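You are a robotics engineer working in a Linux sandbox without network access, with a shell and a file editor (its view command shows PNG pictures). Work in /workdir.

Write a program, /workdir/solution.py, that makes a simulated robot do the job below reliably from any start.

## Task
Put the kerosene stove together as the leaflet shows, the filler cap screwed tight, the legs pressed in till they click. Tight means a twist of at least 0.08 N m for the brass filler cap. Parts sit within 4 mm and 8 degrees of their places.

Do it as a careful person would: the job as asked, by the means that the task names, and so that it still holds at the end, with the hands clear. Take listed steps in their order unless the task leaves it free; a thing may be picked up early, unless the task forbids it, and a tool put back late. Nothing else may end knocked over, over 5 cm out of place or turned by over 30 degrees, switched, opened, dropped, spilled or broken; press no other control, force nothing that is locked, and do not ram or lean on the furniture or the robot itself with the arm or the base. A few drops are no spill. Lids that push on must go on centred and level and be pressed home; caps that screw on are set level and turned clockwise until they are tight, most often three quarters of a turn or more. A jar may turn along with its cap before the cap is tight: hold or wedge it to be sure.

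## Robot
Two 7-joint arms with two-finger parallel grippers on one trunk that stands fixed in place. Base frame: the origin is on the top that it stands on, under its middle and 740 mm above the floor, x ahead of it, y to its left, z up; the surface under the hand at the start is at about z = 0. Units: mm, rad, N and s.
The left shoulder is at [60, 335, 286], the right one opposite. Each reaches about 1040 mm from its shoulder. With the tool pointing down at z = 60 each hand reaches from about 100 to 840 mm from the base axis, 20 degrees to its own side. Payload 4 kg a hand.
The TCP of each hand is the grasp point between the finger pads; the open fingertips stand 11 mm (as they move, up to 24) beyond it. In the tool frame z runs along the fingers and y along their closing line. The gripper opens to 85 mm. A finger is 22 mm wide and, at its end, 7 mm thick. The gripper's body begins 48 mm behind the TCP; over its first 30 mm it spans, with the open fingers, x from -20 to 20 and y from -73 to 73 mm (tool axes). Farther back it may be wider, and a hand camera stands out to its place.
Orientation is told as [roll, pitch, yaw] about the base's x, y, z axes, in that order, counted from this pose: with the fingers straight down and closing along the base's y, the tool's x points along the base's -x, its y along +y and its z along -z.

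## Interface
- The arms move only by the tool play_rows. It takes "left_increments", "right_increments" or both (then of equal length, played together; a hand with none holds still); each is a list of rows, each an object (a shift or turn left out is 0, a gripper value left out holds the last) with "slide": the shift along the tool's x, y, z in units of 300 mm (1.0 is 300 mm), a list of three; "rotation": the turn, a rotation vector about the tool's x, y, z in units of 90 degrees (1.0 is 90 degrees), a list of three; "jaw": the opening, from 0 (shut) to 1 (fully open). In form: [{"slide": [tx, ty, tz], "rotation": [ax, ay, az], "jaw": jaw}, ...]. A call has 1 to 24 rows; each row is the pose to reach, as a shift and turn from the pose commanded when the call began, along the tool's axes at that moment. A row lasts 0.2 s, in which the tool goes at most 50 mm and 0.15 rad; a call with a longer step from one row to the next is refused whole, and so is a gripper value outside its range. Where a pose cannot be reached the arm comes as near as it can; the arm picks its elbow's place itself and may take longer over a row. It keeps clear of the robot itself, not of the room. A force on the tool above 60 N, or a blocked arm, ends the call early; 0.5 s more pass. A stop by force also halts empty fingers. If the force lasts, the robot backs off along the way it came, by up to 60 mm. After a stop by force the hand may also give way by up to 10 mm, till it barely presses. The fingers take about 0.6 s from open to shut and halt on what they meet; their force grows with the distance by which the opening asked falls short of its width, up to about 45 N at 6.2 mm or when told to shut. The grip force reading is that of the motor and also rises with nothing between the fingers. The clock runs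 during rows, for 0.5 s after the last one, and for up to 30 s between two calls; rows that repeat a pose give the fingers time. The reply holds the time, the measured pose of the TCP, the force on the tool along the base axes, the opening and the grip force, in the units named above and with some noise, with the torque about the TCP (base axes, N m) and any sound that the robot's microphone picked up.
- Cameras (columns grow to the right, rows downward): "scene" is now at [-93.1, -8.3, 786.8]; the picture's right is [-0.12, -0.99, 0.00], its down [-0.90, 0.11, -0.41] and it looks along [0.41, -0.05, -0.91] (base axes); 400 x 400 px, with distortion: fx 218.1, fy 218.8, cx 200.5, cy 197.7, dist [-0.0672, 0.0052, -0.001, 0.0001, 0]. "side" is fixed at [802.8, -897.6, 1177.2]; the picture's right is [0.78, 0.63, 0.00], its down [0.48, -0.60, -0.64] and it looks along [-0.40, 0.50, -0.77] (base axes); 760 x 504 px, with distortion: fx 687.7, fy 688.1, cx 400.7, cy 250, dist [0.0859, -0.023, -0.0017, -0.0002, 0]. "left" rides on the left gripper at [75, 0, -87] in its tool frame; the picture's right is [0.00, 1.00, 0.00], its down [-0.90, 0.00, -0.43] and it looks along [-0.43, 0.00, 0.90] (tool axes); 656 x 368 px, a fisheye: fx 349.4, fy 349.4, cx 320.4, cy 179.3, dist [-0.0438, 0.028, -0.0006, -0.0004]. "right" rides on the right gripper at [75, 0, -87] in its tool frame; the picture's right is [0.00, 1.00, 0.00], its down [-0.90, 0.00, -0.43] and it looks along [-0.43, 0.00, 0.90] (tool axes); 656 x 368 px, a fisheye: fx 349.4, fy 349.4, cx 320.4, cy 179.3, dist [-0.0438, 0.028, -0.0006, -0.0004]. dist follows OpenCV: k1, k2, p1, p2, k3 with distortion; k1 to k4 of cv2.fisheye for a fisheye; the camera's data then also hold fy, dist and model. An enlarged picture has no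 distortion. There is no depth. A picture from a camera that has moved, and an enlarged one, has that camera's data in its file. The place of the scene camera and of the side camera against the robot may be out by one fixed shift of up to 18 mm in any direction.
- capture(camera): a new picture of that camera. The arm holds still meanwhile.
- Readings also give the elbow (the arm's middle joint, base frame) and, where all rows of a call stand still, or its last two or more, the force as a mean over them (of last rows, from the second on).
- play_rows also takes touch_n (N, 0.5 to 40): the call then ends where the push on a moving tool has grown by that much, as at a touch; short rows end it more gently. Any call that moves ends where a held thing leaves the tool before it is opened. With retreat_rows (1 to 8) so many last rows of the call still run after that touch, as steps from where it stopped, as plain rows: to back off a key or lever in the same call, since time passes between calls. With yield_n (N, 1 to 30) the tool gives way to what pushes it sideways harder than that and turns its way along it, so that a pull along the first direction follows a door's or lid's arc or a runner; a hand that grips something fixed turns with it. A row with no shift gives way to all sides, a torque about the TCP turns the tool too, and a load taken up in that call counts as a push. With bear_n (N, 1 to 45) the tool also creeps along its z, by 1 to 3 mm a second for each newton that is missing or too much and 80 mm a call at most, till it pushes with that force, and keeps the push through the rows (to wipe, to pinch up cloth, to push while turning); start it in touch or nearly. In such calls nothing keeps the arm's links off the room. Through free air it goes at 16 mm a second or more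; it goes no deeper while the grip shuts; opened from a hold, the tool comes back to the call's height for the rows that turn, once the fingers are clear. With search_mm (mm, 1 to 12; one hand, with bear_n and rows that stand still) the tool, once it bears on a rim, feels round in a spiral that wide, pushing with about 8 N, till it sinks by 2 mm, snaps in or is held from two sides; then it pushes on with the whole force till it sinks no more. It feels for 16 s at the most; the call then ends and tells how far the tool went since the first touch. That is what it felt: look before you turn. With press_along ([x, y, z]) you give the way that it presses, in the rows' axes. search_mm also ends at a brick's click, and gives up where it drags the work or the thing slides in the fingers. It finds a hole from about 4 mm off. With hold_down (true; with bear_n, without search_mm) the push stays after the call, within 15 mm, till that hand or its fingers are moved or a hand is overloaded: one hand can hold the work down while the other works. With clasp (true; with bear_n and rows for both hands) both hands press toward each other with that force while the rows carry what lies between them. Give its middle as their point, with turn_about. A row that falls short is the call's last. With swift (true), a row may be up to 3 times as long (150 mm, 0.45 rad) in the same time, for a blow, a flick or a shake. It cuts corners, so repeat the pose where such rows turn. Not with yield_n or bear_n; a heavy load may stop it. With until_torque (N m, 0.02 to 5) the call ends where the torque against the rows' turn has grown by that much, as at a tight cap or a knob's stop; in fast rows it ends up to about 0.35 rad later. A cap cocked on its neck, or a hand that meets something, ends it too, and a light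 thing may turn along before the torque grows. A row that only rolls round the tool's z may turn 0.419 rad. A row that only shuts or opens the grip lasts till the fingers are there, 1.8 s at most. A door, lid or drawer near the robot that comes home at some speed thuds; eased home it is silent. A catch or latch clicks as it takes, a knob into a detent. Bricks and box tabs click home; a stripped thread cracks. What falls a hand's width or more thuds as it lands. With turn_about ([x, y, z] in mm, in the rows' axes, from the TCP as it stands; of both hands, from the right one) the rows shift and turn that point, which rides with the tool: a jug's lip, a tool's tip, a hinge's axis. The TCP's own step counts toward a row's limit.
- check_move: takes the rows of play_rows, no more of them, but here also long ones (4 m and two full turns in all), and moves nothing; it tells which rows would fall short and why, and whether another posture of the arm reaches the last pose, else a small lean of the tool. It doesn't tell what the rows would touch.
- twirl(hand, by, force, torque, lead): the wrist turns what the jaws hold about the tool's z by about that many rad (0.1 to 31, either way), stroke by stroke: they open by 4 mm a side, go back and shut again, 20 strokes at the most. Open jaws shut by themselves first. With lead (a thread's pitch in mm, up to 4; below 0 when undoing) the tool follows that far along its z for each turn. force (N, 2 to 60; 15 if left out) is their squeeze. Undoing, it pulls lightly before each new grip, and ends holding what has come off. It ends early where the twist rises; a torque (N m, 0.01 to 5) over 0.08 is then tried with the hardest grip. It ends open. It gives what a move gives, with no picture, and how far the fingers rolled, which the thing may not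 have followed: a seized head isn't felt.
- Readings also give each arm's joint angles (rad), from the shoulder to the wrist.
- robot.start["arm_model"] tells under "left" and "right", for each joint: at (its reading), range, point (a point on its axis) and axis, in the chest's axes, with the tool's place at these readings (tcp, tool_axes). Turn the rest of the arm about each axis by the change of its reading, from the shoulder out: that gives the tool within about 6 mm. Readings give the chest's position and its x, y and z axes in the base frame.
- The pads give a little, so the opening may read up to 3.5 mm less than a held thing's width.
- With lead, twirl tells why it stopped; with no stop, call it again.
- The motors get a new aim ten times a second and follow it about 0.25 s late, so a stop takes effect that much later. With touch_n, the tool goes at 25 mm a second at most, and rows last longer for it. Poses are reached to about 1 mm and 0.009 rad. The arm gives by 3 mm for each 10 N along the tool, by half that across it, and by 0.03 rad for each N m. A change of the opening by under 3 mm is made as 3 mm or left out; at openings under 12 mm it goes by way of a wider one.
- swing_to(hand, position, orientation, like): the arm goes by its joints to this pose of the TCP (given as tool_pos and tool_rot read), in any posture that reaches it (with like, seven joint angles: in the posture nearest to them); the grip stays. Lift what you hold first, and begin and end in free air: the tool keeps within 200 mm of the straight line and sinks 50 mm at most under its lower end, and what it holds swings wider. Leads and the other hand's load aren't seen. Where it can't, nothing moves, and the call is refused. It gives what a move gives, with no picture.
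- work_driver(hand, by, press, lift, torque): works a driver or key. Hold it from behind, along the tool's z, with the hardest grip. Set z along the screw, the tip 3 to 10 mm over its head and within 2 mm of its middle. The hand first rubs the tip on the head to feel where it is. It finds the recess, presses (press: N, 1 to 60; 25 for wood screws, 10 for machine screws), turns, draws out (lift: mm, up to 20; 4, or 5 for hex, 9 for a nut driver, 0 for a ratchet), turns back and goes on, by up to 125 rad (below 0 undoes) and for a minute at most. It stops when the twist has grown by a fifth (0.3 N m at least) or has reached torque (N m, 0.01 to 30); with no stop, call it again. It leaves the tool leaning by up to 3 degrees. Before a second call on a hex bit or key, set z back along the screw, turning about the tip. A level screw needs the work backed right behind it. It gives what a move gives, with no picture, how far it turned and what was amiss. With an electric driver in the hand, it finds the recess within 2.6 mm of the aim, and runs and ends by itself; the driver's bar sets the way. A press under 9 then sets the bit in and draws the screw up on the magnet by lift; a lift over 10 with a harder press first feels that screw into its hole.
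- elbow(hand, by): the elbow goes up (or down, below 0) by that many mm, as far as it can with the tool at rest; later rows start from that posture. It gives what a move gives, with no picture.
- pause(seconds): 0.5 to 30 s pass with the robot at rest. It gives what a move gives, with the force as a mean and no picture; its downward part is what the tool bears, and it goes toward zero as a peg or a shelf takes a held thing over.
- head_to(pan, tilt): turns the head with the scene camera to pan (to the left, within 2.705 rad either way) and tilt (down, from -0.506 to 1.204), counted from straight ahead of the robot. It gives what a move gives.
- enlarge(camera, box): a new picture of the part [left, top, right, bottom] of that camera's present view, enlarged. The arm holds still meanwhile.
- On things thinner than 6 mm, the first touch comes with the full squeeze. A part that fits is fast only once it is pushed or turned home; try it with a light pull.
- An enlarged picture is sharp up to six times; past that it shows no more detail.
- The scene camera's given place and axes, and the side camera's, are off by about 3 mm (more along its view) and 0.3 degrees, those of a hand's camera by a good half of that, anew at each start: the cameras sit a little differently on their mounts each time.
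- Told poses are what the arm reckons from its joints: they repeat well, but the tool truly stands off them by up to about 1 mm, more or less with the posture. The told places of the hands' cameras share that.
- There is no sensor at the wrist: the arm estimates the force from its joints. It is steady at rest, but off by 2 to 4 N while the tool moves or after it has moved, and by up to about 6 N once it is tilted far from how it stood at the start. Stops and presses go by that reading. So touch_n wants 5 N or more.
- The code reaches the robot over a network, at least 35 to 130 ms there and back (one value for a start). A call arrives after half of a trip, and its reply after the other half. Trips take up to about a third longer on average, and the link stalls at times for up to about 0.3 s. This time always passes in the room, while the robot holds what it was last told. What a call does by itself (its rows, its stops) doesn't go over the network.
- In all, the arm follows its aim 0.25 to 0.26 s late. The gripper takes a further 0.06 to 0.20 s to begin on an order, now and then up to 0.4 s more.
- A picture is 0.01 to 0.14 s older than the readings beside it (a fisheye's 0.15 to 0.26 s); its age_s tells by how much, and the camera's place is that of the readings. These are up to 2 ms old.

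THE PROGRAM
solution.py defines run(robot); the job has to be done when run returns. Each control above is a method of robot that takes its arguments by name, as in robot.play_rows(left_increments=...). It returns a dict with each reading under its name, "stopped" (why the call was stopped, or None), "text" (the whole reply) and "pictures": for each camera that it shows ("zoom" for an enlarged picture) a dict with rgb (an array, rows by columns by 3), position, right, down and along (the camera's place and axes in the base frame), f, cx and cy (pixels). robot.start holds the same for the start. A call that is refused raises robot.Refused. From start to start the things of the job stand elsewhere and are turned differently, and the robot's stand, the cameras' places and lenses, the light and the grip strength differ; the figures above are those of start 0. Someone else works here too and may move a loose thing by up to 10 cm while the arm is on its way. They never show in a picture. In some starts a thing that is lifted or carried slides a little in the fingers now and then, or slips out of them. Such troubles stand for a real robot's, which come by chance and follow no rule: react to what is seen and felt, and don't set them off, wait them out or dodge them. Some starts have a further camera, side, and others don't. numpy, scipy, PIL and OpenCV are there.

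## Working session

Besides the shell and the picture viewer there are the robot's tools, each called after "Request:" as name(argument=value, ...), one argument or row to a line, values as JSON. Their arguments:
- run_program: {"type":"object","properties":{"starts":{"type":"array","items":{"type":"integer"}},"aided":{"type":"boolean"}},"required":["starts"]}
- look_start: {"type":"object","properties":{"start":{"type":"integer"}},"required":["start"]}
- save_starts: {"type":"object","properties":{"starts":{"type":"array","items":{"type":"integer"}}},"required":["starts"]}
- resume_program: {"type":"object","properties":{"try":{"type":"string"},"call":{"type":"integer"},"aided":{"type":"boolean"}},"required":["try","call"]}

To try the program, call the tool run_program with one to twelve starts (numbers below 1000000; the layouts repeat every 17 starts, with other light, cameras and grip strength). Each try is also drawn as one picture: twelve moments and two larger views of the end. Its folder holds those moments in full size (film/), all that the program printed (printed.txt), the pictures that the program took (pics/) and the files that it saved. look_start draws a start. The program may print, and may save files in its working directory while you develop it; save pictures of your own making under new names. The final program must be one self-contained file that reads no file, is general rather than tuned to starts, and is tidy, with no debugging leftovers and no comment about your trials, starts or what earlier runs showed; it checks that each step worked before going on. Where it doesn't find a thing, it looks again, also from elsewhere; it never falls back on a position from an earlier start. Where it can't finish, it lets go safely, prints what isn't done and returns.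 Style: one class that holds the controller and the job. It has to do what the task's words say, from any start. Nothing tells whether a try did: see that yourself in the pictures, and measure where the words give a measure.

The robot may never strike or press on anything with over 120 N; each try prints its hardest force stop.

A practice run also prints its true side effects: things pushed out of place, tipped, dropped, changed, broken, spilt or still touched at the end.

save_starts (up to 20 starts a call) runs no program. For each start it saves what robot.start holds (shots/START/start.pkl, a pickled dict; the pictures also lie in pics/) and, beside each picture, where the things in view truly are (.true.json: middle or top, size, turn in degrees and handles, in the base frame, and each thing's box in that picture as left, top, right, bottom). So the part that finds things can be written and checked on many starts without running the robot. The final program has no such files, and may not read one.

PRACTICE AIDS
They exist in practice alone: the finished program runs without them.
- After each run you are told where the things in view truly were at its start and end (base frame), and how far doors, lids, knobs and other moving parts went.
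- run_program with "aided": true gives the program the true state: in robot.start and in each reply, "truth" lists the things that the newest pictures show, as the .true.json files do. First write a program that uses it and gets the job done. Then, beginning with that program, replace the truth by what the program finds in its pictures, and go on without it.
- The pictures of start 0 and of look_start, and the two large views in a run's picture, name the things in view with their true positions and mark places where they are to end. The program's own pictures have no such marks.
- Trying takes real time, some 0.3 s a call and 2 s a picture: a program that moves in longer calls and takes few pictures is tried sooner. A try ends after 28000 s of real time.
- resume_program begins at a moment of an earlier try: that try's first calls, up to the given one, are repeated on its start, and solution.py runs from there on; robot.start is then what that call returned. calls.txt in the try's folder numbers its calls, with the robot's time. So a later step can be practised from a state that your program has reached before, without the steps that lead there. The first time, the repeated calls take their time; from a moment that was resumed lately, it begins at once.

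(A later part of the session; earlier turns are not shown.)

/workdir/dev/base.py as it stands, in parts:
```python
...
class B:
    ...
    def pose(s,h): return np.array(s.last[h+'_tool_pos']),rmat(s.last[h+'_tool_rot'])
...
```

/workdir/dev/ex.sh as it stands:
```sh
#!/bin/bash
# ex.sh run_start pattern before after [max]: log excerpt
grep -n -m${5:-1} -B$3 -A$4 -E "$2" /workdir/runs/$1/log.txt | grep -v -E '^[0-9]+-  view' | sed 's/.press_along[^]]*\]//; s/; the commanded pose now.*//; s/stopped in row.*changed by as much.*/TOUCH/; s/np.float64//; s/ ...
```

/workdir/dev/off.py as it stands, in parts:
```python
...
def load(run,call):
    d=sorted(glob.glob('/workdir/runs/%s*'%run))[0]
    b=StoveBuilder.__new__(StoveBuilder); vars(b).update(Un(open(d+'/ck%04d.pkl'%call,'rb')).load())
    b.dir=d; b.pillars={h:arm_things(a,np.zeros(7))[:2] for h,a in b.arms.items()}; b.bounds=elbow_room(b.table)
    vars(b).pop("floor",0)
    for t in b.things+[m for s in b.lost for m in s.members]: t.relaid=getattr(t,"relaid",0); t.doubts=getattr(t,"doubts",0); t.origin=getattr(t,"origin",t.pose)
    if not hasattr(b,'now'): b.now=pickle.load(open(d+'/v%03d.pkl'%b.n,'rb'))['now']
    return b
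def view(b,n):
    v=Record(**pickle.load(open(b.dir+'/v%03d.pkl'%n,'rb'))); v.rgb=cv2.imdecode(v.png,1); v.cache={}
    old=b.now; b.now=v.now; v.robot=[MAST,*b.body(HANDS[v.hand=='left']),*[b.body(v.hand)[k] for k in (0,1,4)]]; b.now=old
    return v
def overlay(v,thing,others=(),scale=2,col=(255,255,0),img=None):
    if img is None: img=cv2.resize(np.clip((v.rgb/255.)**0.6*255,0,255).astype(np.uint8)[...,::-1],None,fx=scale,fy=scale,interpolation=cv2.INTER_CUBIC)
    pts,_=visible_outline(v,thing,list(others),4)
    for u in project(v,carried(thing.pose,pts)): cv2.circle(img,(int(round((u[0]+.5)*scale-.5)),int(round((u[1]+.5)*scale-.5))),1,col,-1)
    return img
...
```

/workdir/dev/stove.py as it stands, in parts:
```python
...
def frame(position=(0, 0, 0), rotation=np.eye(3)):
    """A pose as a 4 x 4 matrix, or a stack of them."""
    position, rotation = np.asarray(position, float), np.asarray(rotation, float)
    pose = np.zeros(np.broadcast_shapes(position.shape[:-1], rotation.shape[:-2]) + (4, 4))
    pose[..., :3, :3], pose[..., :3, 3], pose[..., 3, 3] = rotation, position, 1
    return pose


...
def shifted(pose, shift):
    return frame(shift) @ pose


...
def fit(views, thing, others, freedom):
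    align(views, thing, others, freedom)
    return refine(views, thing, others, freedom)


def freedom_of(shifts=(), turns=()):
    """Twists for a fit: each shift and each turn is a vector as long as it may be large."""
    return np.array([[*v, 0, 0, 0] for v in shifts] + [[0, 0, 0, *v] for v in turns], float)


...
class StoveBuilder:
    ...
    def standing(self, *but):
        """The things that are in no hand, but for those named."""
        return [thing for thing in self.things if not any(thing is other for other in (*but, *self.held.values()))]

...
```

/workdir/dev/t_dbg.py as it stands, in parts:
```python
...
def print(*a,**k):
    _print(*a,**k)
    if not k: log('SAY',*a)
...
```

```bash
cd /workdir/dev; W=260 ./ex.sh 025_start4 'PLAN leg \[ 228' 3 60; echo; W=260 ./ex.sh 025_start4 'cap does not sit' 40 3
```

```text
  #565 1023.9 play_ l [482.2, 120.6, 40.1] [0.0, -0.26, -1.576] F [-0.7, 1.1, 1.9] w 19.0   
  #566 1025.2 play_ l [481.1, 120.6, 73.1] [0.0, -0.26, -1.576] F [0.2, -0.8, 0.1] w 19.0   
CHECKPOINT 566 step 12 leg try 2 clock 1025.2
714:PLAN leg [ 228.56 -183.56   74.  ] 1 ('left', (1.0), 7, 'tilts', 0, 0) 2.4s
  #567 1028.7 play_ l [481.3, 120.7, 72.8] [0.0, -0.26, -1.576] F [0.1, -0.7, 0.1] w 22.1   
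  #568 1031.9 swing l [228.2, -183.8, 229.6] [0.0, 0.005, -2.839] F [2.2, 0.0, 0.9] w 22.1  [1.239, 0.607, -0.026, 1.262, 0.021, 1.272, -1.569] 
  fit leg [98] s=0.61 at [ 230.9  -182.87    5.98] moved [ 2.34  0.68 -0.02] [0. 0. 0.]
  #571 1034.5 play_ l [231.4, -182.6, 168.3] [0.0, 0.004, -2.839] F [-0.7, -0.7, 0.5] w 22.1   
  fit leg [98, 99] s=0.45 at [ 230.97 -183.05    5.87] moved [ 0.07 -0.18 -0.11] [0. 0. 0.]
  #574 1039.3 play_ l [230.6, -182.5, 113.6] [0.0, 0.004, -2.839] F [-1.9, 0.0, 3.8] w 22.1 {'touch_n': 9}  
  #575 1040.5 play_ l [230.7, -182.8, 113.9] [0.0, 0.004, -2.839] F [-1.3, -0.2, 3.8] w 12.9   
  #576 1042.8 play_ l [230.5, -182.7, 159.6] [0.0, 0.004, -2.839] F [-1.1, -1.1, -0.4] w 12.9 {'touch_n': 20}  
  #577 1051.2 swing l [244.5, 32.7, 196.8] [0.003, 0.007, 1.063] F [-0.8, -1.6, 0.3] w 12.9  [1.009, 0.237, 0.005, 1.977, -0.01, 0.929, 1.082] 
  #578 1052.3 pause l [244.6, 32.5, 196.7] [0.005, 0.005, 1.063] F [-0.6, -1.4, 0.1] w 12.9   
  fit leg [100] s=0.21 at [243.37  33.04  88.99] moved [-0.61  0.53  0.32] [ 0.33  0.73 -0.  ]
  fit leg [100] s=0.23 at [243.05  32.7   88.11] moved [-0.94  0.19  2.44] [-0.23  1.13  0.01]
  fit leg [100] s=0.24 at [233.09  12.92  78.92] moved [-10.9  -19.59   2.25] [-10.77   6.28   0.08]
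  fit leg [100] s=0.23 at [237.85  19.19  68.89] moved [ -6.14 -13.32   1.22] [-6.47  3.54  0.02]
  fit leg [100] s=0.19 at [253.29  51.57  85.31] moved [-4.12 -5.02 -4.46] [-2.98  2.47  0.01]
  fit leg [100] s=0.17 at [252.38  50.47  77.85] moved [-6.32 -8.43 -3.33] [-4.8   3.7   0.03]
  fit leg [100] s=0.21 at [261.38  59.33  65.77] moved [ 1.38 -1.9  -6.81] [-0.82 -1.03  0.02]
  fit leg [100] s=0.23 at [235.29  10.93  85.17] moved [ 4.68  2.5  -4.72] [ 1.38 -3.25 -0.01]
  fit leg [100] s=0.25 at [233.62  13.7   79.01] moved [ 4.3   7.6  -2.28] [ 4.73 -2.38 -0.04]
  fit leg [100] s=0.32 at [237.36  14.73  68.87] moved [ 9.33 10.95 -3.83] [ 5.43 -5.64 -0.03]
  fit leg [100] s=0.23 at [271.82  76.59  98.11] moved [ 2.14 -1.91 -3.74] [-1.04 -1.72 -0.01]
  fit leg [100] s=0.22 at [272.23  80.98  90.02] moved [ 0.08 -1.97 -4.4 ] [-1.16 -0.84  0.  ]
  fit leg [100] s=0.17 at [284.66  75.98  79.55] moved [ 10.03 -11.4   -7.43] [-7.05 -6.45  0.03]
  fit leg [100] s=0.20 at [232.38   5.31  93.23] moved [13.9  18.81 -8.84] [12.83 -9.03 -0.06]
  fit leg [100] s=0.15 at [230.05   4.03  87.82] moved [14.04 21.97 -6.82] [14.09 -8.57 -0.12]
  fit leg [100] s=0.23 at [207.63 -38.8  106.12] moved [ -5.92 -16.41  18.91] [-10.9    4.41   0.1 ]
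SAY the leg does not sit in the hand as it did
  #580 1064.2 swing l [230.4, -183.5, 163.8] [-0.002, 0.002, -2.843] F [-2.2, 1.5, 1.8] w 12.9  [1.253, 0.67, 0.007, 1.37, -0.003, 1.103, -1.545] 
  #581 1065.0 play_ l [231.6, -182.9, 163.6] [-0.002, 0.002, -2.843] F [-3.0, 2.1, 2.0] w 12.9   
  #582 1066.2 play_ l [231.4, -182.7, 163.4] [-0.004, 0.0, -2.843] F [-1.4, -0.8, 1.1] w 12.9 {'touch_n': 7}  TOUCH
  #583 1083.4 play_ l [233.4, -183.1, 161.8] [0.001, 0.004, -2.843] F [-3.3, 0.0, 9.3] w 12.9 {'bear_n': 9, , 'search_mm': 3.5}  the left tool went since the first touch: [1.9, 0.4, -1.7]
  #584 1086.0 play_ l [233.0, -182.3, 161.7] [0.0, 0.004, -2.841] F [-1.3, -1.3, 2.5] w 12.9 {'bear_n': 2, }  
  #585 1087.2 play_ l [233.0, -182.3, 161.7] [0.0, 0.003, -2.84] F [-1.0, -0.7, 1.7] w 12.9 {'touch_n': 7}  TOUCH
SAY the leg does not go down where it should
  #586 1088.4 play_ l [233.0, -182.2, 161.5] [-0.002, 0.002, -2.841] F [-2.6, 0.5, 1.4] w 12.9 {'touch_n': 7}  TOUCH
  #587 1089.6 play_ l [232.9, -182.1, 161.5] [-0.002, 0.002, -2.84] F [-2.3, 0.1, 0.6] w 21.8   
  #588 1091.8 play_ l [232.9, -181.5, 232.9] [-0.002, 0.004, -2.84] F [-2.0, 1.0, -0.6] w 21.8   
  #589 1093.0 play_ l [232.9, -181.5, 232.8] [-0.002, 0.004, -2.84] F [-1.7, 1.0, -0.7] w 26.9   
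  #590 1095.9 play_ l [232.7, -181.5, 292.6] [-0.002, 0.004, -2.84] F [-1.4, 1.5, -1.0] w 26.9 {'touch_n': 15}  
CHECKPOINT 590 step 12 leg try 3 clock 1095.9
  #591 1100.2 swing l [495.0, 231.1, 354.4] [-0.002, -0.003, -1.812] F [-0.5, 0.1, 0.8] w 26.9  [0.239, 0.321, 0.03, 1.318, -0.012, 1.504, -1.539] 
  #592 1103.5 swing l [300.3, 575.6, 390.7] [0.0, 0.002, -0.785] F [-0.3, 0.1, 0.8] w 26.9  [-0.691, 0.066, 0.119, 1.522, -0.007, 1.553, -1.546] 
  #593 1111.2 swing r [249.2, -254.5, 369.7] [-0.006, 0.346, -1.047] F [-0.3, -1.1, -0.8] w 16.3  [-0.037, -0.164, 0.024, 1.862, -0.281, 1.639, 2.162] 
search leg  [(0.07, 0.15, 0.9, [53.0, -522.0, 8.0]), (0.01, 0.15, 0.62, [108.0, -273.0, 8.0]), (0.0, 0.03, 0.6, [124.0, -290.0, 8.0])]
  #596 1116.0 swing r [166.0, -25.9, 369.6] [0.002, 0.345, -0.004] F [-1.6, -0.7, -0.1] w 16.3  [0.92, 0.14, -0.045, 1.564, -0.279, 1.635, 2.182] 
search leg  [(0.29, 0.43, 0.72, [102.0, 38.0, 8.0]), (0.27, 0.42, 0.97, [102.0, 38.0, 8.0]), (0.26, 0.41, 0.63, [102.0, 38.0, 8.0])]
  #599 1120.3 swing r [352.3, -180.2, 376.1] [-0.029, 0.169, -0.789] F [-1.8, -0.1, -0.5] w 16.7  [0.34, 0.101, 0.002, 1.543, -0.14, 1.597, 2.021] 
  #600 1122.6 swing r [388.1, -423.7, 390.4] [-0.002, 0.0, -1.569] F [-1.2, -0.5, -2.0] w 16.3  [-0.14, 0.063, 0.154, 1.529, -0.009, 1.553, 1.868] 
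  #601 1125.9 swing l [408.6, 227.7, 298.1] [-0.115, -0.129, -2.489] F [0.3, 0.7, 2.4] w 26.9  [0.29, 0.272, 0.045, 1.581, -0.04, 1.459, -0.881] 
  #602 1129.1 swing l [134.9, -19.5, 204.1] [0.003, -0.349, 2.089] F [0.2, 1.1, 2.8] w 26.9  [1.264, 0.475, -0.031, 1.649, -0.073, 1.356, -0.215] 
search leg ZOOM [(0.26, 0.44, 1.0, [103.0, 38.0, 8.0]), (0.25, 0.43, 1.0, [103.0, 38.0, 8.0]), (0.24, 0.33, 1.0, [104.0, 37.0, 8.0])]
PLAN leg [103.17  37.62   7.9 ] 1 None 0.2s
PLAN leg [103.17  37.62   7.9 ] 8 None 0.2s
PLAN leg [103.17  37.62   7.9 ] 8 None 0.2s

search rest ZOOM [(0.54, 0.74, 1.0, [133.0, -16.0, 15.0]), (0.54, 0.74, 1.0, [133.0, -16.0, 15.0]), (0.53, 0.73, 1.0, [133.0, -15.0, 15.0])]
FOUND [('leaflet', [608.0, -176.0, 0.0]), ('leg block', [239.0, -140.0, 0.0]), ('leg', [248.0, -96.0, 6.0]), ('leg', [239.0, -140.0, 6.0]), ('leg', [229.0, -184.0, 6.0]), ('tank', [290.0, 98.0, -0.0]), ('wick block', [247.0, 319.0, 0.0]), ('wick', [276.0, 285.
CHECKPOINT 100 step 0 cap try 1 clock 238.0
PLAN cap [236.56 462.64   9.  ] 1 ('left', (4.6), 8, 'tilts', 15, 15) 0.7s
  #101 242.7 swing r [351.5, -97.1, 287.5] [0.014, -0.18, -2.367] F [-1.7, 0.5, 0.0] w 85.3  [0.672, 0.309, -0.03, 1.567, 0.037, 1.443, 0.066] 
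  #102 245.2 swing r [400.2, -336.4, 390.5] [-0.003, 0.0, 3.136] F [-0.7, 1.0, -2.5] w 85.3  [0.037, 0.059, 0.066, 1.529, -0.007, 1.552, 0.024] 
  #103 246.8 play_ l [230.1, 629.6, 390.6] [-0.002, 0.002, 1.57] F [0.3, -1.2, 0.9] w 39.1   
  #104 255.3 swing l [260.9, 486.7, 142.8] [0.0, -0.258, -2.358] F [-0.3, 0.1, 2.8] w 39.1  [-0.672, 0.323, 0.028, 2.131, -0.037, 0.946, -0.058] 
  fit cap [27] s=0.57 at [237.63 462.87  -0.25] moved [ 1.07  0.23 -0.25] [0. 0. 0.]
  #107 257.9 play_ l [244.5, 470.0, 52.0] [0.0, -0.264, -2.36] F [-0.6, 0.5, 1.9] w 39.1   
  fit cap [27, 28] s=0.52 at [237.66 462.72  -0.15] moved [ 0.03 -0.14  0.1 ] [0. 0. 0.]
  #110 261.0 play_ l [240.5, 465.7, 29.7] [0.0, -0.264, -2.36] F [-0.3, 1.9, 3.3] w 39.1 {'touch_n': 9}  
  #111 262.2 play_ l [240.1, 465.9, 29.9] [-0.002, -0.264, -2.358] F [-1.5, 1.2, 3.5] w 26.9   
  #112 264.6 play_ l [240.5, 466.1, 74.8] [-0.002, -0.262, -2.358] F [-0.2, -0.2, -0.6] w 26.9 {'touch_n': 20}  
  #113 265.9 play_ l [240.4, 466.1, 134.9] [-0.002, -0.264, -2.358] F [-1.5, 0.4, 0.6] w 26.9   
  #114 268.6 swing l [301.8, 280.5, 134.3] [-0.002, -0.255, -2.881] F [-2.2, 1.6, -0.2] w 26.9  [0.063, 0.318, -0.033, 2.183, -0.099, 0.883, -0.283] 
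  #115 271.3 swing l [198.4, 99.6, 134.9] [-0.004, -0.267, 2.878] F [-1.2, -0.4, 2.7] w 26.9  [0.846, 0.342, -0.016, 2.142, -0.182, 0.888, -0.466] 
  #116 272.1 play_ l [198.1, 99.3, 106.3] [-0.004, -0.267, 2.88] F [-0.5, -0.3, 2.6] w 26.9   
  #117 273.1 pause l [198.0, 99.2, 106.8] [-0.004, -0.266, 2.88] F [-0.2, 0.0, 2.3] w 26.9   
  fit cap [29] s=0.63 at [192.43  99.78  75.91] moved [-1.71 -0.58 -0.85] [-0.06 -1.49 -0.  ]
  fit tank [29] s=0.71 at [291.26  98.76   0.35] moved [1.13 0.69 0.54] [ 0.   -0.   -0.07]
  #119 274.3 play_ l [212.1, 98.4, 106.6] [0.007, -0.292, 2.875] F [-2.4, -1.3, 1.9] w 26.9   
  #120 275.1 play_ l [211.4, 98.8, 96.7] [0.007, -0.288, 2.876] F [0.0, -1.7, 2.8] w 26.9   
  #121 277.6 play_ l [211.2, 98.5, 90.3] [0.007, -0.29, 2.876] F [-1.3, -0.8, 3.7] w 26.9 {'touch_n': 7}  TOUCH
  #122 293.4 play_ l [202.4, 95.5, 85.3] [0.012, -0.276, 2.855] F [1.4, -4.8, 9.8] w 26.9 {'bear_n': 9, , 'search_mm': 3.5}  the left tool went since the first touch: [-8.1, -3.3, -0.5]
  #123 295.9 play_ l [202.3, 95.7, 85.3] [0.012, -0.278, 2.855] F [1.5, -5.9, 2.2] w 26.9 {'bear_n': 2, }  
  #124 297.7 play_ l [202.3, 95.7, 85.3] [0.012, -0.278, 2.855] F [-0.5, -2.4, 2.6] w 39.1   
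  #125 298.9 play_ l [200.0, 97.7, 114.4] [0.007, -0.288, 2.857] F [-1.8, 2.2, 1.0] w 39.1   
RELEASED cap [196.25  96.04  54.49] [ -0.84   0.77 163.9 ]
  fit tank [30] s=0.14 at [287.46  96.52  -1.35] moved [-3.79 -2.24 -1.17] [-0.    0.   -0.16]
  fit cap [30] s=0.17 at [203.54  95.38  56.45] moved [-1.75 -3.47  0.59] [ 0.71 -0.39 -0.  ]
  #128 304.2 swing l [183.0, 60.2, 198.8] [0.002, -0.353, 1.046] F [-0.1, 0.8, 2.2] w 39.1  [1.365, 0.302, -0.014, 1.95, 0.251, 1.173, 0.585] 
  fit tank [31] s=0.25 at [289.44 104.55   2.24] moved [-1.81  5.79  2.43] [-0.    0.   -0.14]
  fit cap [31] s=0.20 at [204.63  97.74  57.13] moved [-0.66 -1.11  1.26] [-0.8   0.21 -0.  ]
TRUTH [('brass filler cap', [198.0, 96.0, 65.0], 140.0, 0)] mine [205.3   98.84  64.86]
185:SAY the cap does not sit in its place
  #132 306.8 play_ l [183.1, 60.3, 198.6] [0.002, -0.352, 1.047] F [-0.4, 0.6, 2.6] w 43.9   
  #133 309.8 play_ l [183.0, 60.8, 259.3] [0.002, -0.351, 1.047] F [1.3, 0.6, 0.2] w 43.9 {'touch_n': 15}  
CHECKPOINT 133 step 0 cap try 2 clock 309.8
```

```bash
cd /workdir/dev; cat mont.py; cat off.py; R=../runs/025_start4; python3 - <<'E'
import pickle,cv2,numpy as np
ims=[]
for n in (98,99,100,29,30):
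    d=pickle.load(open('/workdir/runs/025_start4/v%03d.pkl'%n,'rb'))
    im=cv2.imdecode(d['png'],1)[...,::-1]
    cv2.imwrite('/tmp/r%03d.png'%n,im); print(n,im.shape)
E
python3 mont.py /tmp/m.png 3 500 /tmp/r098.png /tmp/r099.png /tmp/r100.png /tmp/r029.png $R/o029.jpg $R/o030.jpg
```

```text
import sys
from PIL import Image, ImageDraw
def mont(files,out,cols=2,size=None):
    ims=[Image.open(f).convert('RGB') for f in files]
    if size: ims=[m.resize((size,int(size*m.size[1]/m.size[0])),Image.LANCZOS) for m in ims]
    w=max(m.size[0] for m in ims); h=max(m.size[1] for m in ims)
    W=Image.new('RGB',(w*cols,h*((len(ims)+cols-1)//cols)))
    for i,m in enumerate(ims):
        ImageDraw.Draw(m).text((3,3),'/'.join(files[i].split('/')[-3:]).replace('/pics','')[-34:],fill=(255,255,0))
        W.paste(m,((i%cols)*w,(i//cols)*h))
    W.save(out)
if __name__=='__main__':
    mont(sys.argv[4:],sys.argv[1],int(sys.argv[2]),int(sys.argv[3]) or None)
"""offline: load a checkpoint with the readings of the last view"""
import sys,pickle,glob,time,re
sys.path.insert(0,'/workdir/dev')
from stove import *
import stove
np.set_printoptions(precision=2,suppress=True,linewidth=200)
class Un(pickle.Unpickler):
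    def persistent_load(s,k): return MODELS[k]
def load(run,call):
    d=sorted(glob.glob('/workdir/runs/%s*'%run))[0]
    b=StoveBuilder.__new__(StoveBuilder); vars(b).update(Un(open(d+'/ck%04d.pkl'%call,'rb')).load())
    b.dir=d; b.pillars={h:arm_things(a,np.zeros(7))[:2] for h,a in b.arms.items()}; b.bounds=elbow_room(b.table)
    vars(b).pop("floor",0)
    for t in b.things+[m for s in b.lost for m in s.members]: t.relaid=getattr(t,"relaid",0); t.doubts=getattr(t,"doubts",0); t.origin=getattr(t,"origin",t.pose)
    if not hasattr(b,'now'): b.now=pickle.load(open(d+'/v%03d.pkl'%b.n,'rb'))['now']
    return b
def view(b,n):
    v=Record(**pickle.load(open(b.dir+'/v%03d.pkl'%n,'rb'))); v.rgb=cv2.imdecode(v.png,1); v.cache={}
    old=b.now; b.now=v.now; v.robot=[MAST,*b.body(HANDS[v.hand=='left']),*[b.body(v.hand)[k] for k in (0,1,4)]]; b.now=old
    return v
def overlay(v,thing,others=(),scale=2,col=(255,255,0),img=None):
    if img is None: img=cv2.resize(np.clip((v.rgb/255.)**0.6*255,0,255).astype(np.uint8)[...,::-1],None,fx=scale,fy=scale,interpolation=cv2.INTER_CUBIC)
    pts,_=visible_outline(v,thing,list(others),4)
    for u in project(v,carried(thing.pose,pts)): cv2.circle(img,(int(round((u[0]+.5)*scale-.5)),int(round((u[1]+.5)*scale-.5))),1,col,-1)
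    return img
def truth(v,name,near):
    return min((t for t in v.now['truth'] if name in t['name']),key=lambda t:np.linalg.norm(np.array(t['centre'])-near))
98 (404, 404, 3)
99 (390, 390, 3)
100 (656, 656, 3)
29 (447, 447, 3)
30 (444, 444, 3)
```

View /tmp/m.png

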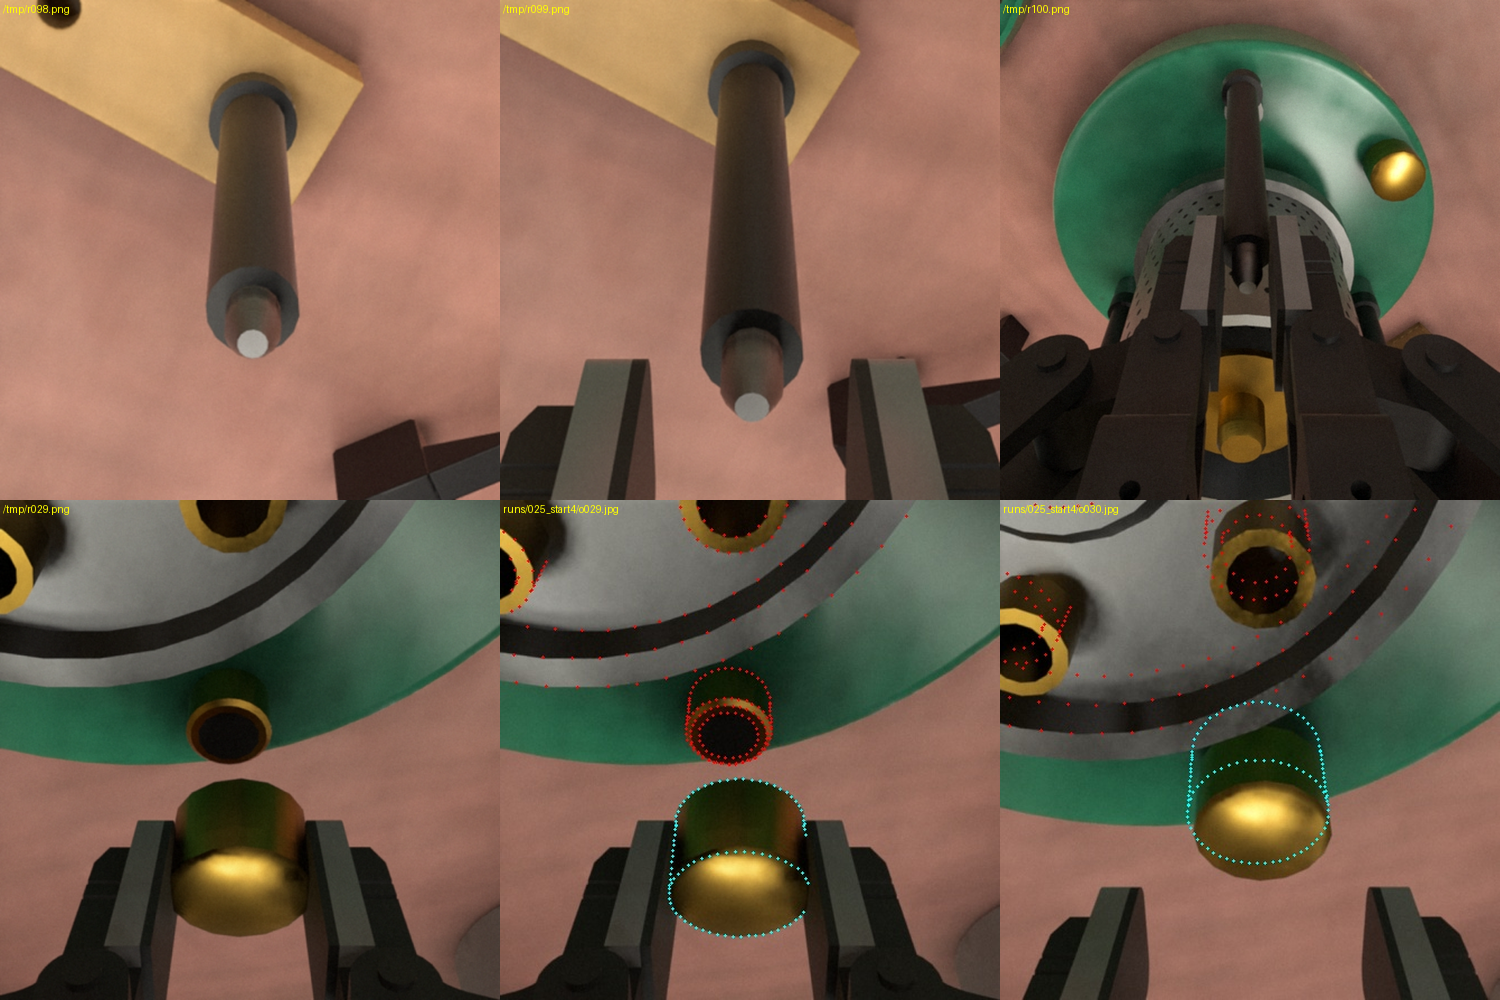

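```bash
cd /workdir/dev; cat > x1.py <<'E'
from off import *
b=load('025_start4',566)
for n in (99,100,101):
    v=view(b,n); print(n,v.now['left_tool_pos'],v.now['clock'],[(t['name'],t['centre'],t['tilt'],t['yaw']) for t in v.now.get('truth',[]) if 'leg' in t['name'] or 'rest' in t['name']])
E
python3 x1.py; sed -n '/^ *5[789][0-9]/p' ../runs/025_start4/calls.txt | cut -c1-160 | head -30; grep -n -B2 -A3 '#122 ' ../runs/025_start4/log.txt | cut -c1-500
```

```text
99 [231.2, -182.7, 168.8] 1035.5 [('iron pot rest', [482.0, 124.0, 15.0], 0, -90.0), ('iron pot rest', [54.0, -217.0, 15.0], 0, 32.0), ('iron pot rest', [165.0, -246.0, 15.0], 0, 132.0), ('stove leg', [357.0, 98.0, 120.0], 0, -179.0), ('stove leg', [244.0, 162.0, 120.0], 0, 91.0)]
100 [244.6, 32.5, 196.7] 1052.3 [('iron pot rest', [482.0, 124.0, 15.0], 0, -90.0), ('iron pot rest', [54.0, -217.0, 15.0], 0, 32.0), ('iron pot rest', [165.0, -246.0, 15.0], 0, 132.0), ('stove leg', [357.0, 98.0, 120.0], 0, -179.0), ('stove leg', [244.0, 162.0, 120.0], 0, 91.0)]
101 [300.4, 575.6, 390.7] 1112.2 [('iron pot rest', [482.0, 124.0, 15.0], 0, -90.0), ('iron pot rest', [54.0, -217.0, 15.0], 0, 32.0), ('iron pot rest', [152.0, -259.0, 5.0], 90, 134.0), ('stove leg', [357.0, 98.0, 120.0], 0, -179.0), ('stove leg', [244.0, 162.0, 120.0], 0, 91.0)]
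570 1033.1 s enlarge
571 1034.5 s play_rows
572 1035.5 s pause
573 1035.6 s enlarge
574 1039.3 s play_rows
575 1040.5 s play_rows
576 1042.8 s play_rows
577 1051.2 s swing_to
578 1052.3 s pause
579 1052.3 s enlarge
580 1064.2 s swing_to
581 1065.0 s play_rows
582 1066.2 s play_rows
583 1083.4 s play_rows
584 1086.0 s play_rows
585 1087.2 s play_rows
586 1088.4 s play_rows
587 1089.6 s play_rows
588 1091.8 s play_rows
589 1093.0 s play_rows
590 1095.9 s play_rows
591 1100.2 s swing_to
592 1103.5 s swing_to
593 1111.2 s swing_to
594 1112.2 s pause
595 1112.3 s capture
596 1116.0 s swing_to
597 1117.1 s pause
598 1117.2 s capture
599 1120.3 s swing_to
170-  #120 275.1 play_ l [211.4, 98.8, 96.7] [0.007, -0.288, 2.876] F [0.0, -1.7, 2.8] w 26.9   
171-  #121 277.6 play_ l [211.2, 98.5, 90.3] [0.007, -0.29, 2.876] F [-1.3, -0.8, 3.7] w 26.9 {'touch_n': 7}  stopped in row 9 (left hand): the force on the tool changed by as much as was asked; the commanded pose now lies on the row's line, as far along as the tool got
172:  #122 293.4 play_ l [202.4, 95.5, 85.3] [0.012, -0.276, 2.855] F [1.4, -4.8, 9.8] w 26.9 {'bear_n': 9, 'press_along': [0.2859522251048354, -0.006707652349114874, 0.9582203986336109], 'search_mm': 3.5}  the left tool went since the first touch: [-8.1, -3.3, -0.5]
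173-  #123 295.9 play_ l [202.3, 95.7, 85.3] [0.012, -0.278, 2.855] F [1.5, -5.9, 2.2] w 26.9 {'bear_n': 2, 'press_along': [0.27250922621987983, -0.011545560936170065, 0.9620838953270717]}  
174-  #124 297.7 play_ l [202.3, 95.7, 85.3] [0.012, -0.278, 2.855] F [-0.5, -2.4, 2.6] w 39.1   
175-  #125 298.9 play_ l [200.0, 97.7, 114.4] [0.007, -0.288, 2.857] F [-1.8, 2.2, 1.0] w 39.1   
```

```bash
cd /workdir/dev; cat > x1.py <<'E'
from off import *
b=load('025_start4',566)
v=view(b,100); b.now=v.now
leg=[t for t in b.things if t.kind=='leg' and not t.fitted][0]
tool=b.tool('left'); 
ims=[]
base=frame([244.0,32.5,88.7])
for slid in (0,10,20,25,30,35,40,45):
    th=Record(model=leg.model,pose=shifted(base,-slid*Z))
    s=fit([v],th,b.standing(leg),freedom_of([1.2*X,1.8*Y,2.5*Z],[0.03*X,0.03*Y]))
    print(slid,round(s,2),th.pose[:3,3],th.pose[:3,2])
    im=overlay(v,th,b.standing(leg),3)[200:1300,800:1150]
    ims.append(im)
cv2.imwrite('/tmp/m.png',cv2.resize(np.hstack(ims),None,fx=0.65,fy=0.65,interpolation=cv2.INTER_AREA))
E
python3 x1.py
```

```text
0 0.18 [245.81  33.13  88.23] [-0.02  0.01  1.  ]
10 0.19 [245.57  30.42  79.39] [-0.01  0.04  1.  ]
20 0.21 [244.43  30.31  69.7 ] [-0.02  0.01  1.  ]
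25 0.26 [243.97  29.82  61.34] [-0.    0.01  1.  ]
30 0.38 [244.61  31.28  56.49] [-0.01 -0.01  1.  ]
35 0.38 [244.62  31.53  51.63] [-0.    0.02  1.  ]
40 0.39 [244.46  31.11  50.7 ] [0.   0.03 1.  ]
45 0.32 [245.21  32.29  43.26] [-0.    0.01  1.  ]
```

View /tmp/m.png

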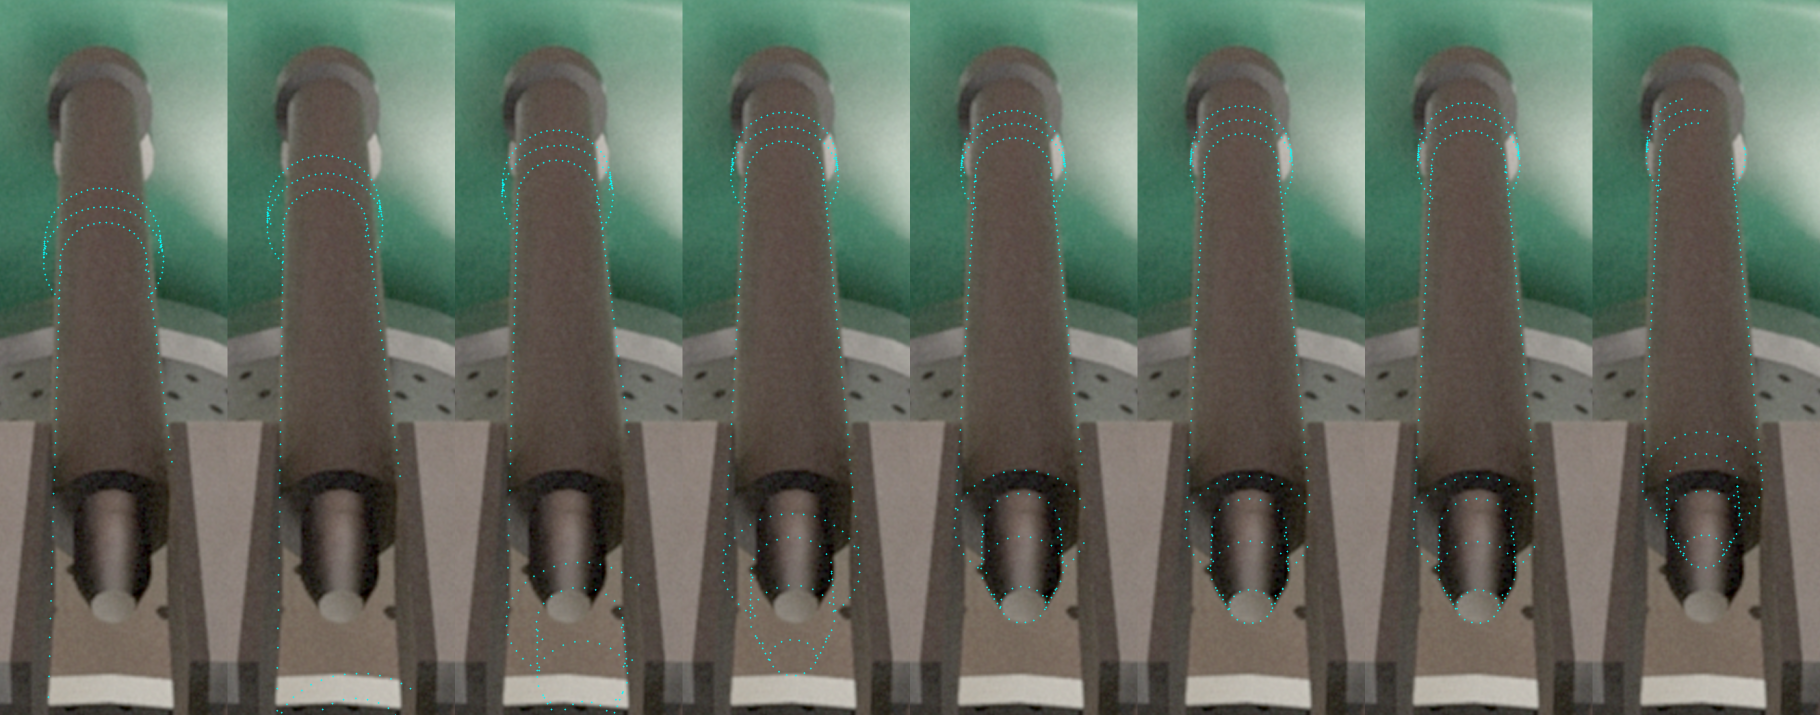

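```bash
cd /workdir/dev; grep -n -E 'CHECKPOINT|^SAY|^PLAN|^TRUTH|thud' ../runs/025_start8/log.txt | sed -n '/step 13 ring/,$p' | cut -c1-200 | head -60
```

```text
710:CHECKPOINT 533 step 13 ring try 1 clock 953.0
711:PLAN ring [ 377.75 -206.38    7.5 ] 1 ('left', np.float64(0.7), 3, 'tilts', 0, 0) 0.4s
756:TRUTH [('stove top ring', [292.0, 28.0, 184.0], -89.0, 0)] mine [292.12  29.   183.25]
757:CHECKPOINT 559 step 14 rest try 1 clock 991.8
758:PLAN rest [ 226.69 -326.05   15.  ] 1 ('left', np.float64(3.4), 7, 'tilts', 0, 0) 0.8s
790:TRUTH [('iron pot rest', [324.0, 85.0, 196.0], 61.0, 4)] mine [323.03  83.32 196.8 ]
791:CHECKPOINT 587 step 15 rest try 1 clock 1052.7
792:PLAN rest [ 295.13 -438.67   15.  ] 1 ('right', np.float64(4.5), 66, 'tilts', 0, 0) 0.5s
865:TRUTH [('iron pot rest', [233.0, 30.0, 202.0], -178.0, 4)] mine [236.19  29.45 196.64]
866:SAY the rest does not sit in its place
867:CHECKPOINT 623 step 15 rest try 2 clock 1118.2
877:PLAN rest [ 385.94 -451.13   15.  ] 1 ('right', np.float64(3.2), 66, 'tilts', 0, 0) 1.3s
969:SAY the rest has slid too far in the fingers
980:CHECKPOINT 682 step 15 rest try 3 clock 1258.5
981:PLAN rest [ 385.27 -448.77   14.23] 1 ('right', np.float64(4.0), 7, 'tilts', 0, 0) 1.5s
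1005:  #704 1297.8 play_ r [230.7, 20.7, 213.9] [-0.009, 0.005, -3.114] F [-0.8, 0.5, 5.3] w 8.8   heard: thud
1006:SAY the right hand fell short
1007:  #705 1299.7 play_ r [231.2, 20.8, 266.0] [-0.005, 0.003, -3.114] F [0.7, 0.3, -0.8] w 8.8   heard: thud
1015:CHECKPOINT 712 step 15 rest try 4 clock 1318.4
1016:PLAN rest [ 395.2  -449.3    14.53] 1 ('right', np.float64(3.6), 7, 'tilts', 0, 0) 1.5s
1052:SAY the ring is not where it was
1062:CHECKPOINT 738 step 15 rest try 5 clock 1369.5
1073:SAY no tank is where one seemed to be
1123:SAY the tank cannot be found
1124:CHECKPOINT 806 step 15 rest try 6 clock 1538.6
1131:SAY no tank is where one seemed to be
1164:SAY the tank cannot be found
1165:CHECKPOINT 852 step 15 rest try 7 clock 1685.3
1172:SAY no tank is where one seemed to be
1200:SAY no tank is where one seemed to be
1215:SAY the tank cannot be found
1216:CHECKPOINT 904 step 15 rest try 8 clock 1837.0
1223:SAY no tank is where one seemed to be
1255:SAY no tank is where one seemed to be
1269:SAY the tank cannot be found
1270:CHECKPOINT 961 step 15 rest try 9 clock 1984.2
1277:SAY no tank is where one seemed to be
1300:SAY no tank is where one seemed to be
1324:SAY the tank cannot be found
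1325:CHECKPOINT 1020 step 15 rest try 10 clock 2140.7
1335:SAY no tank is where one seemed to be
1377:SAY the tank cannot be found
1378:CHECKPOINT 1077 step 15 rest try 11 clock 2282.7
1386:SAY no tank is where one seemed to be
1410:SAY no tank is where one seemed to be
1429:SAY the tank cannot be found
1430:CHECKPOINT 1134 step 15 rest try 12 clock 2428.1
1439:SAY no tank is where one seemed to be
1480:SAY the tank cannot be found
1481:SAY giving up on the rest
1482:SAY Not done: rest, rest
```

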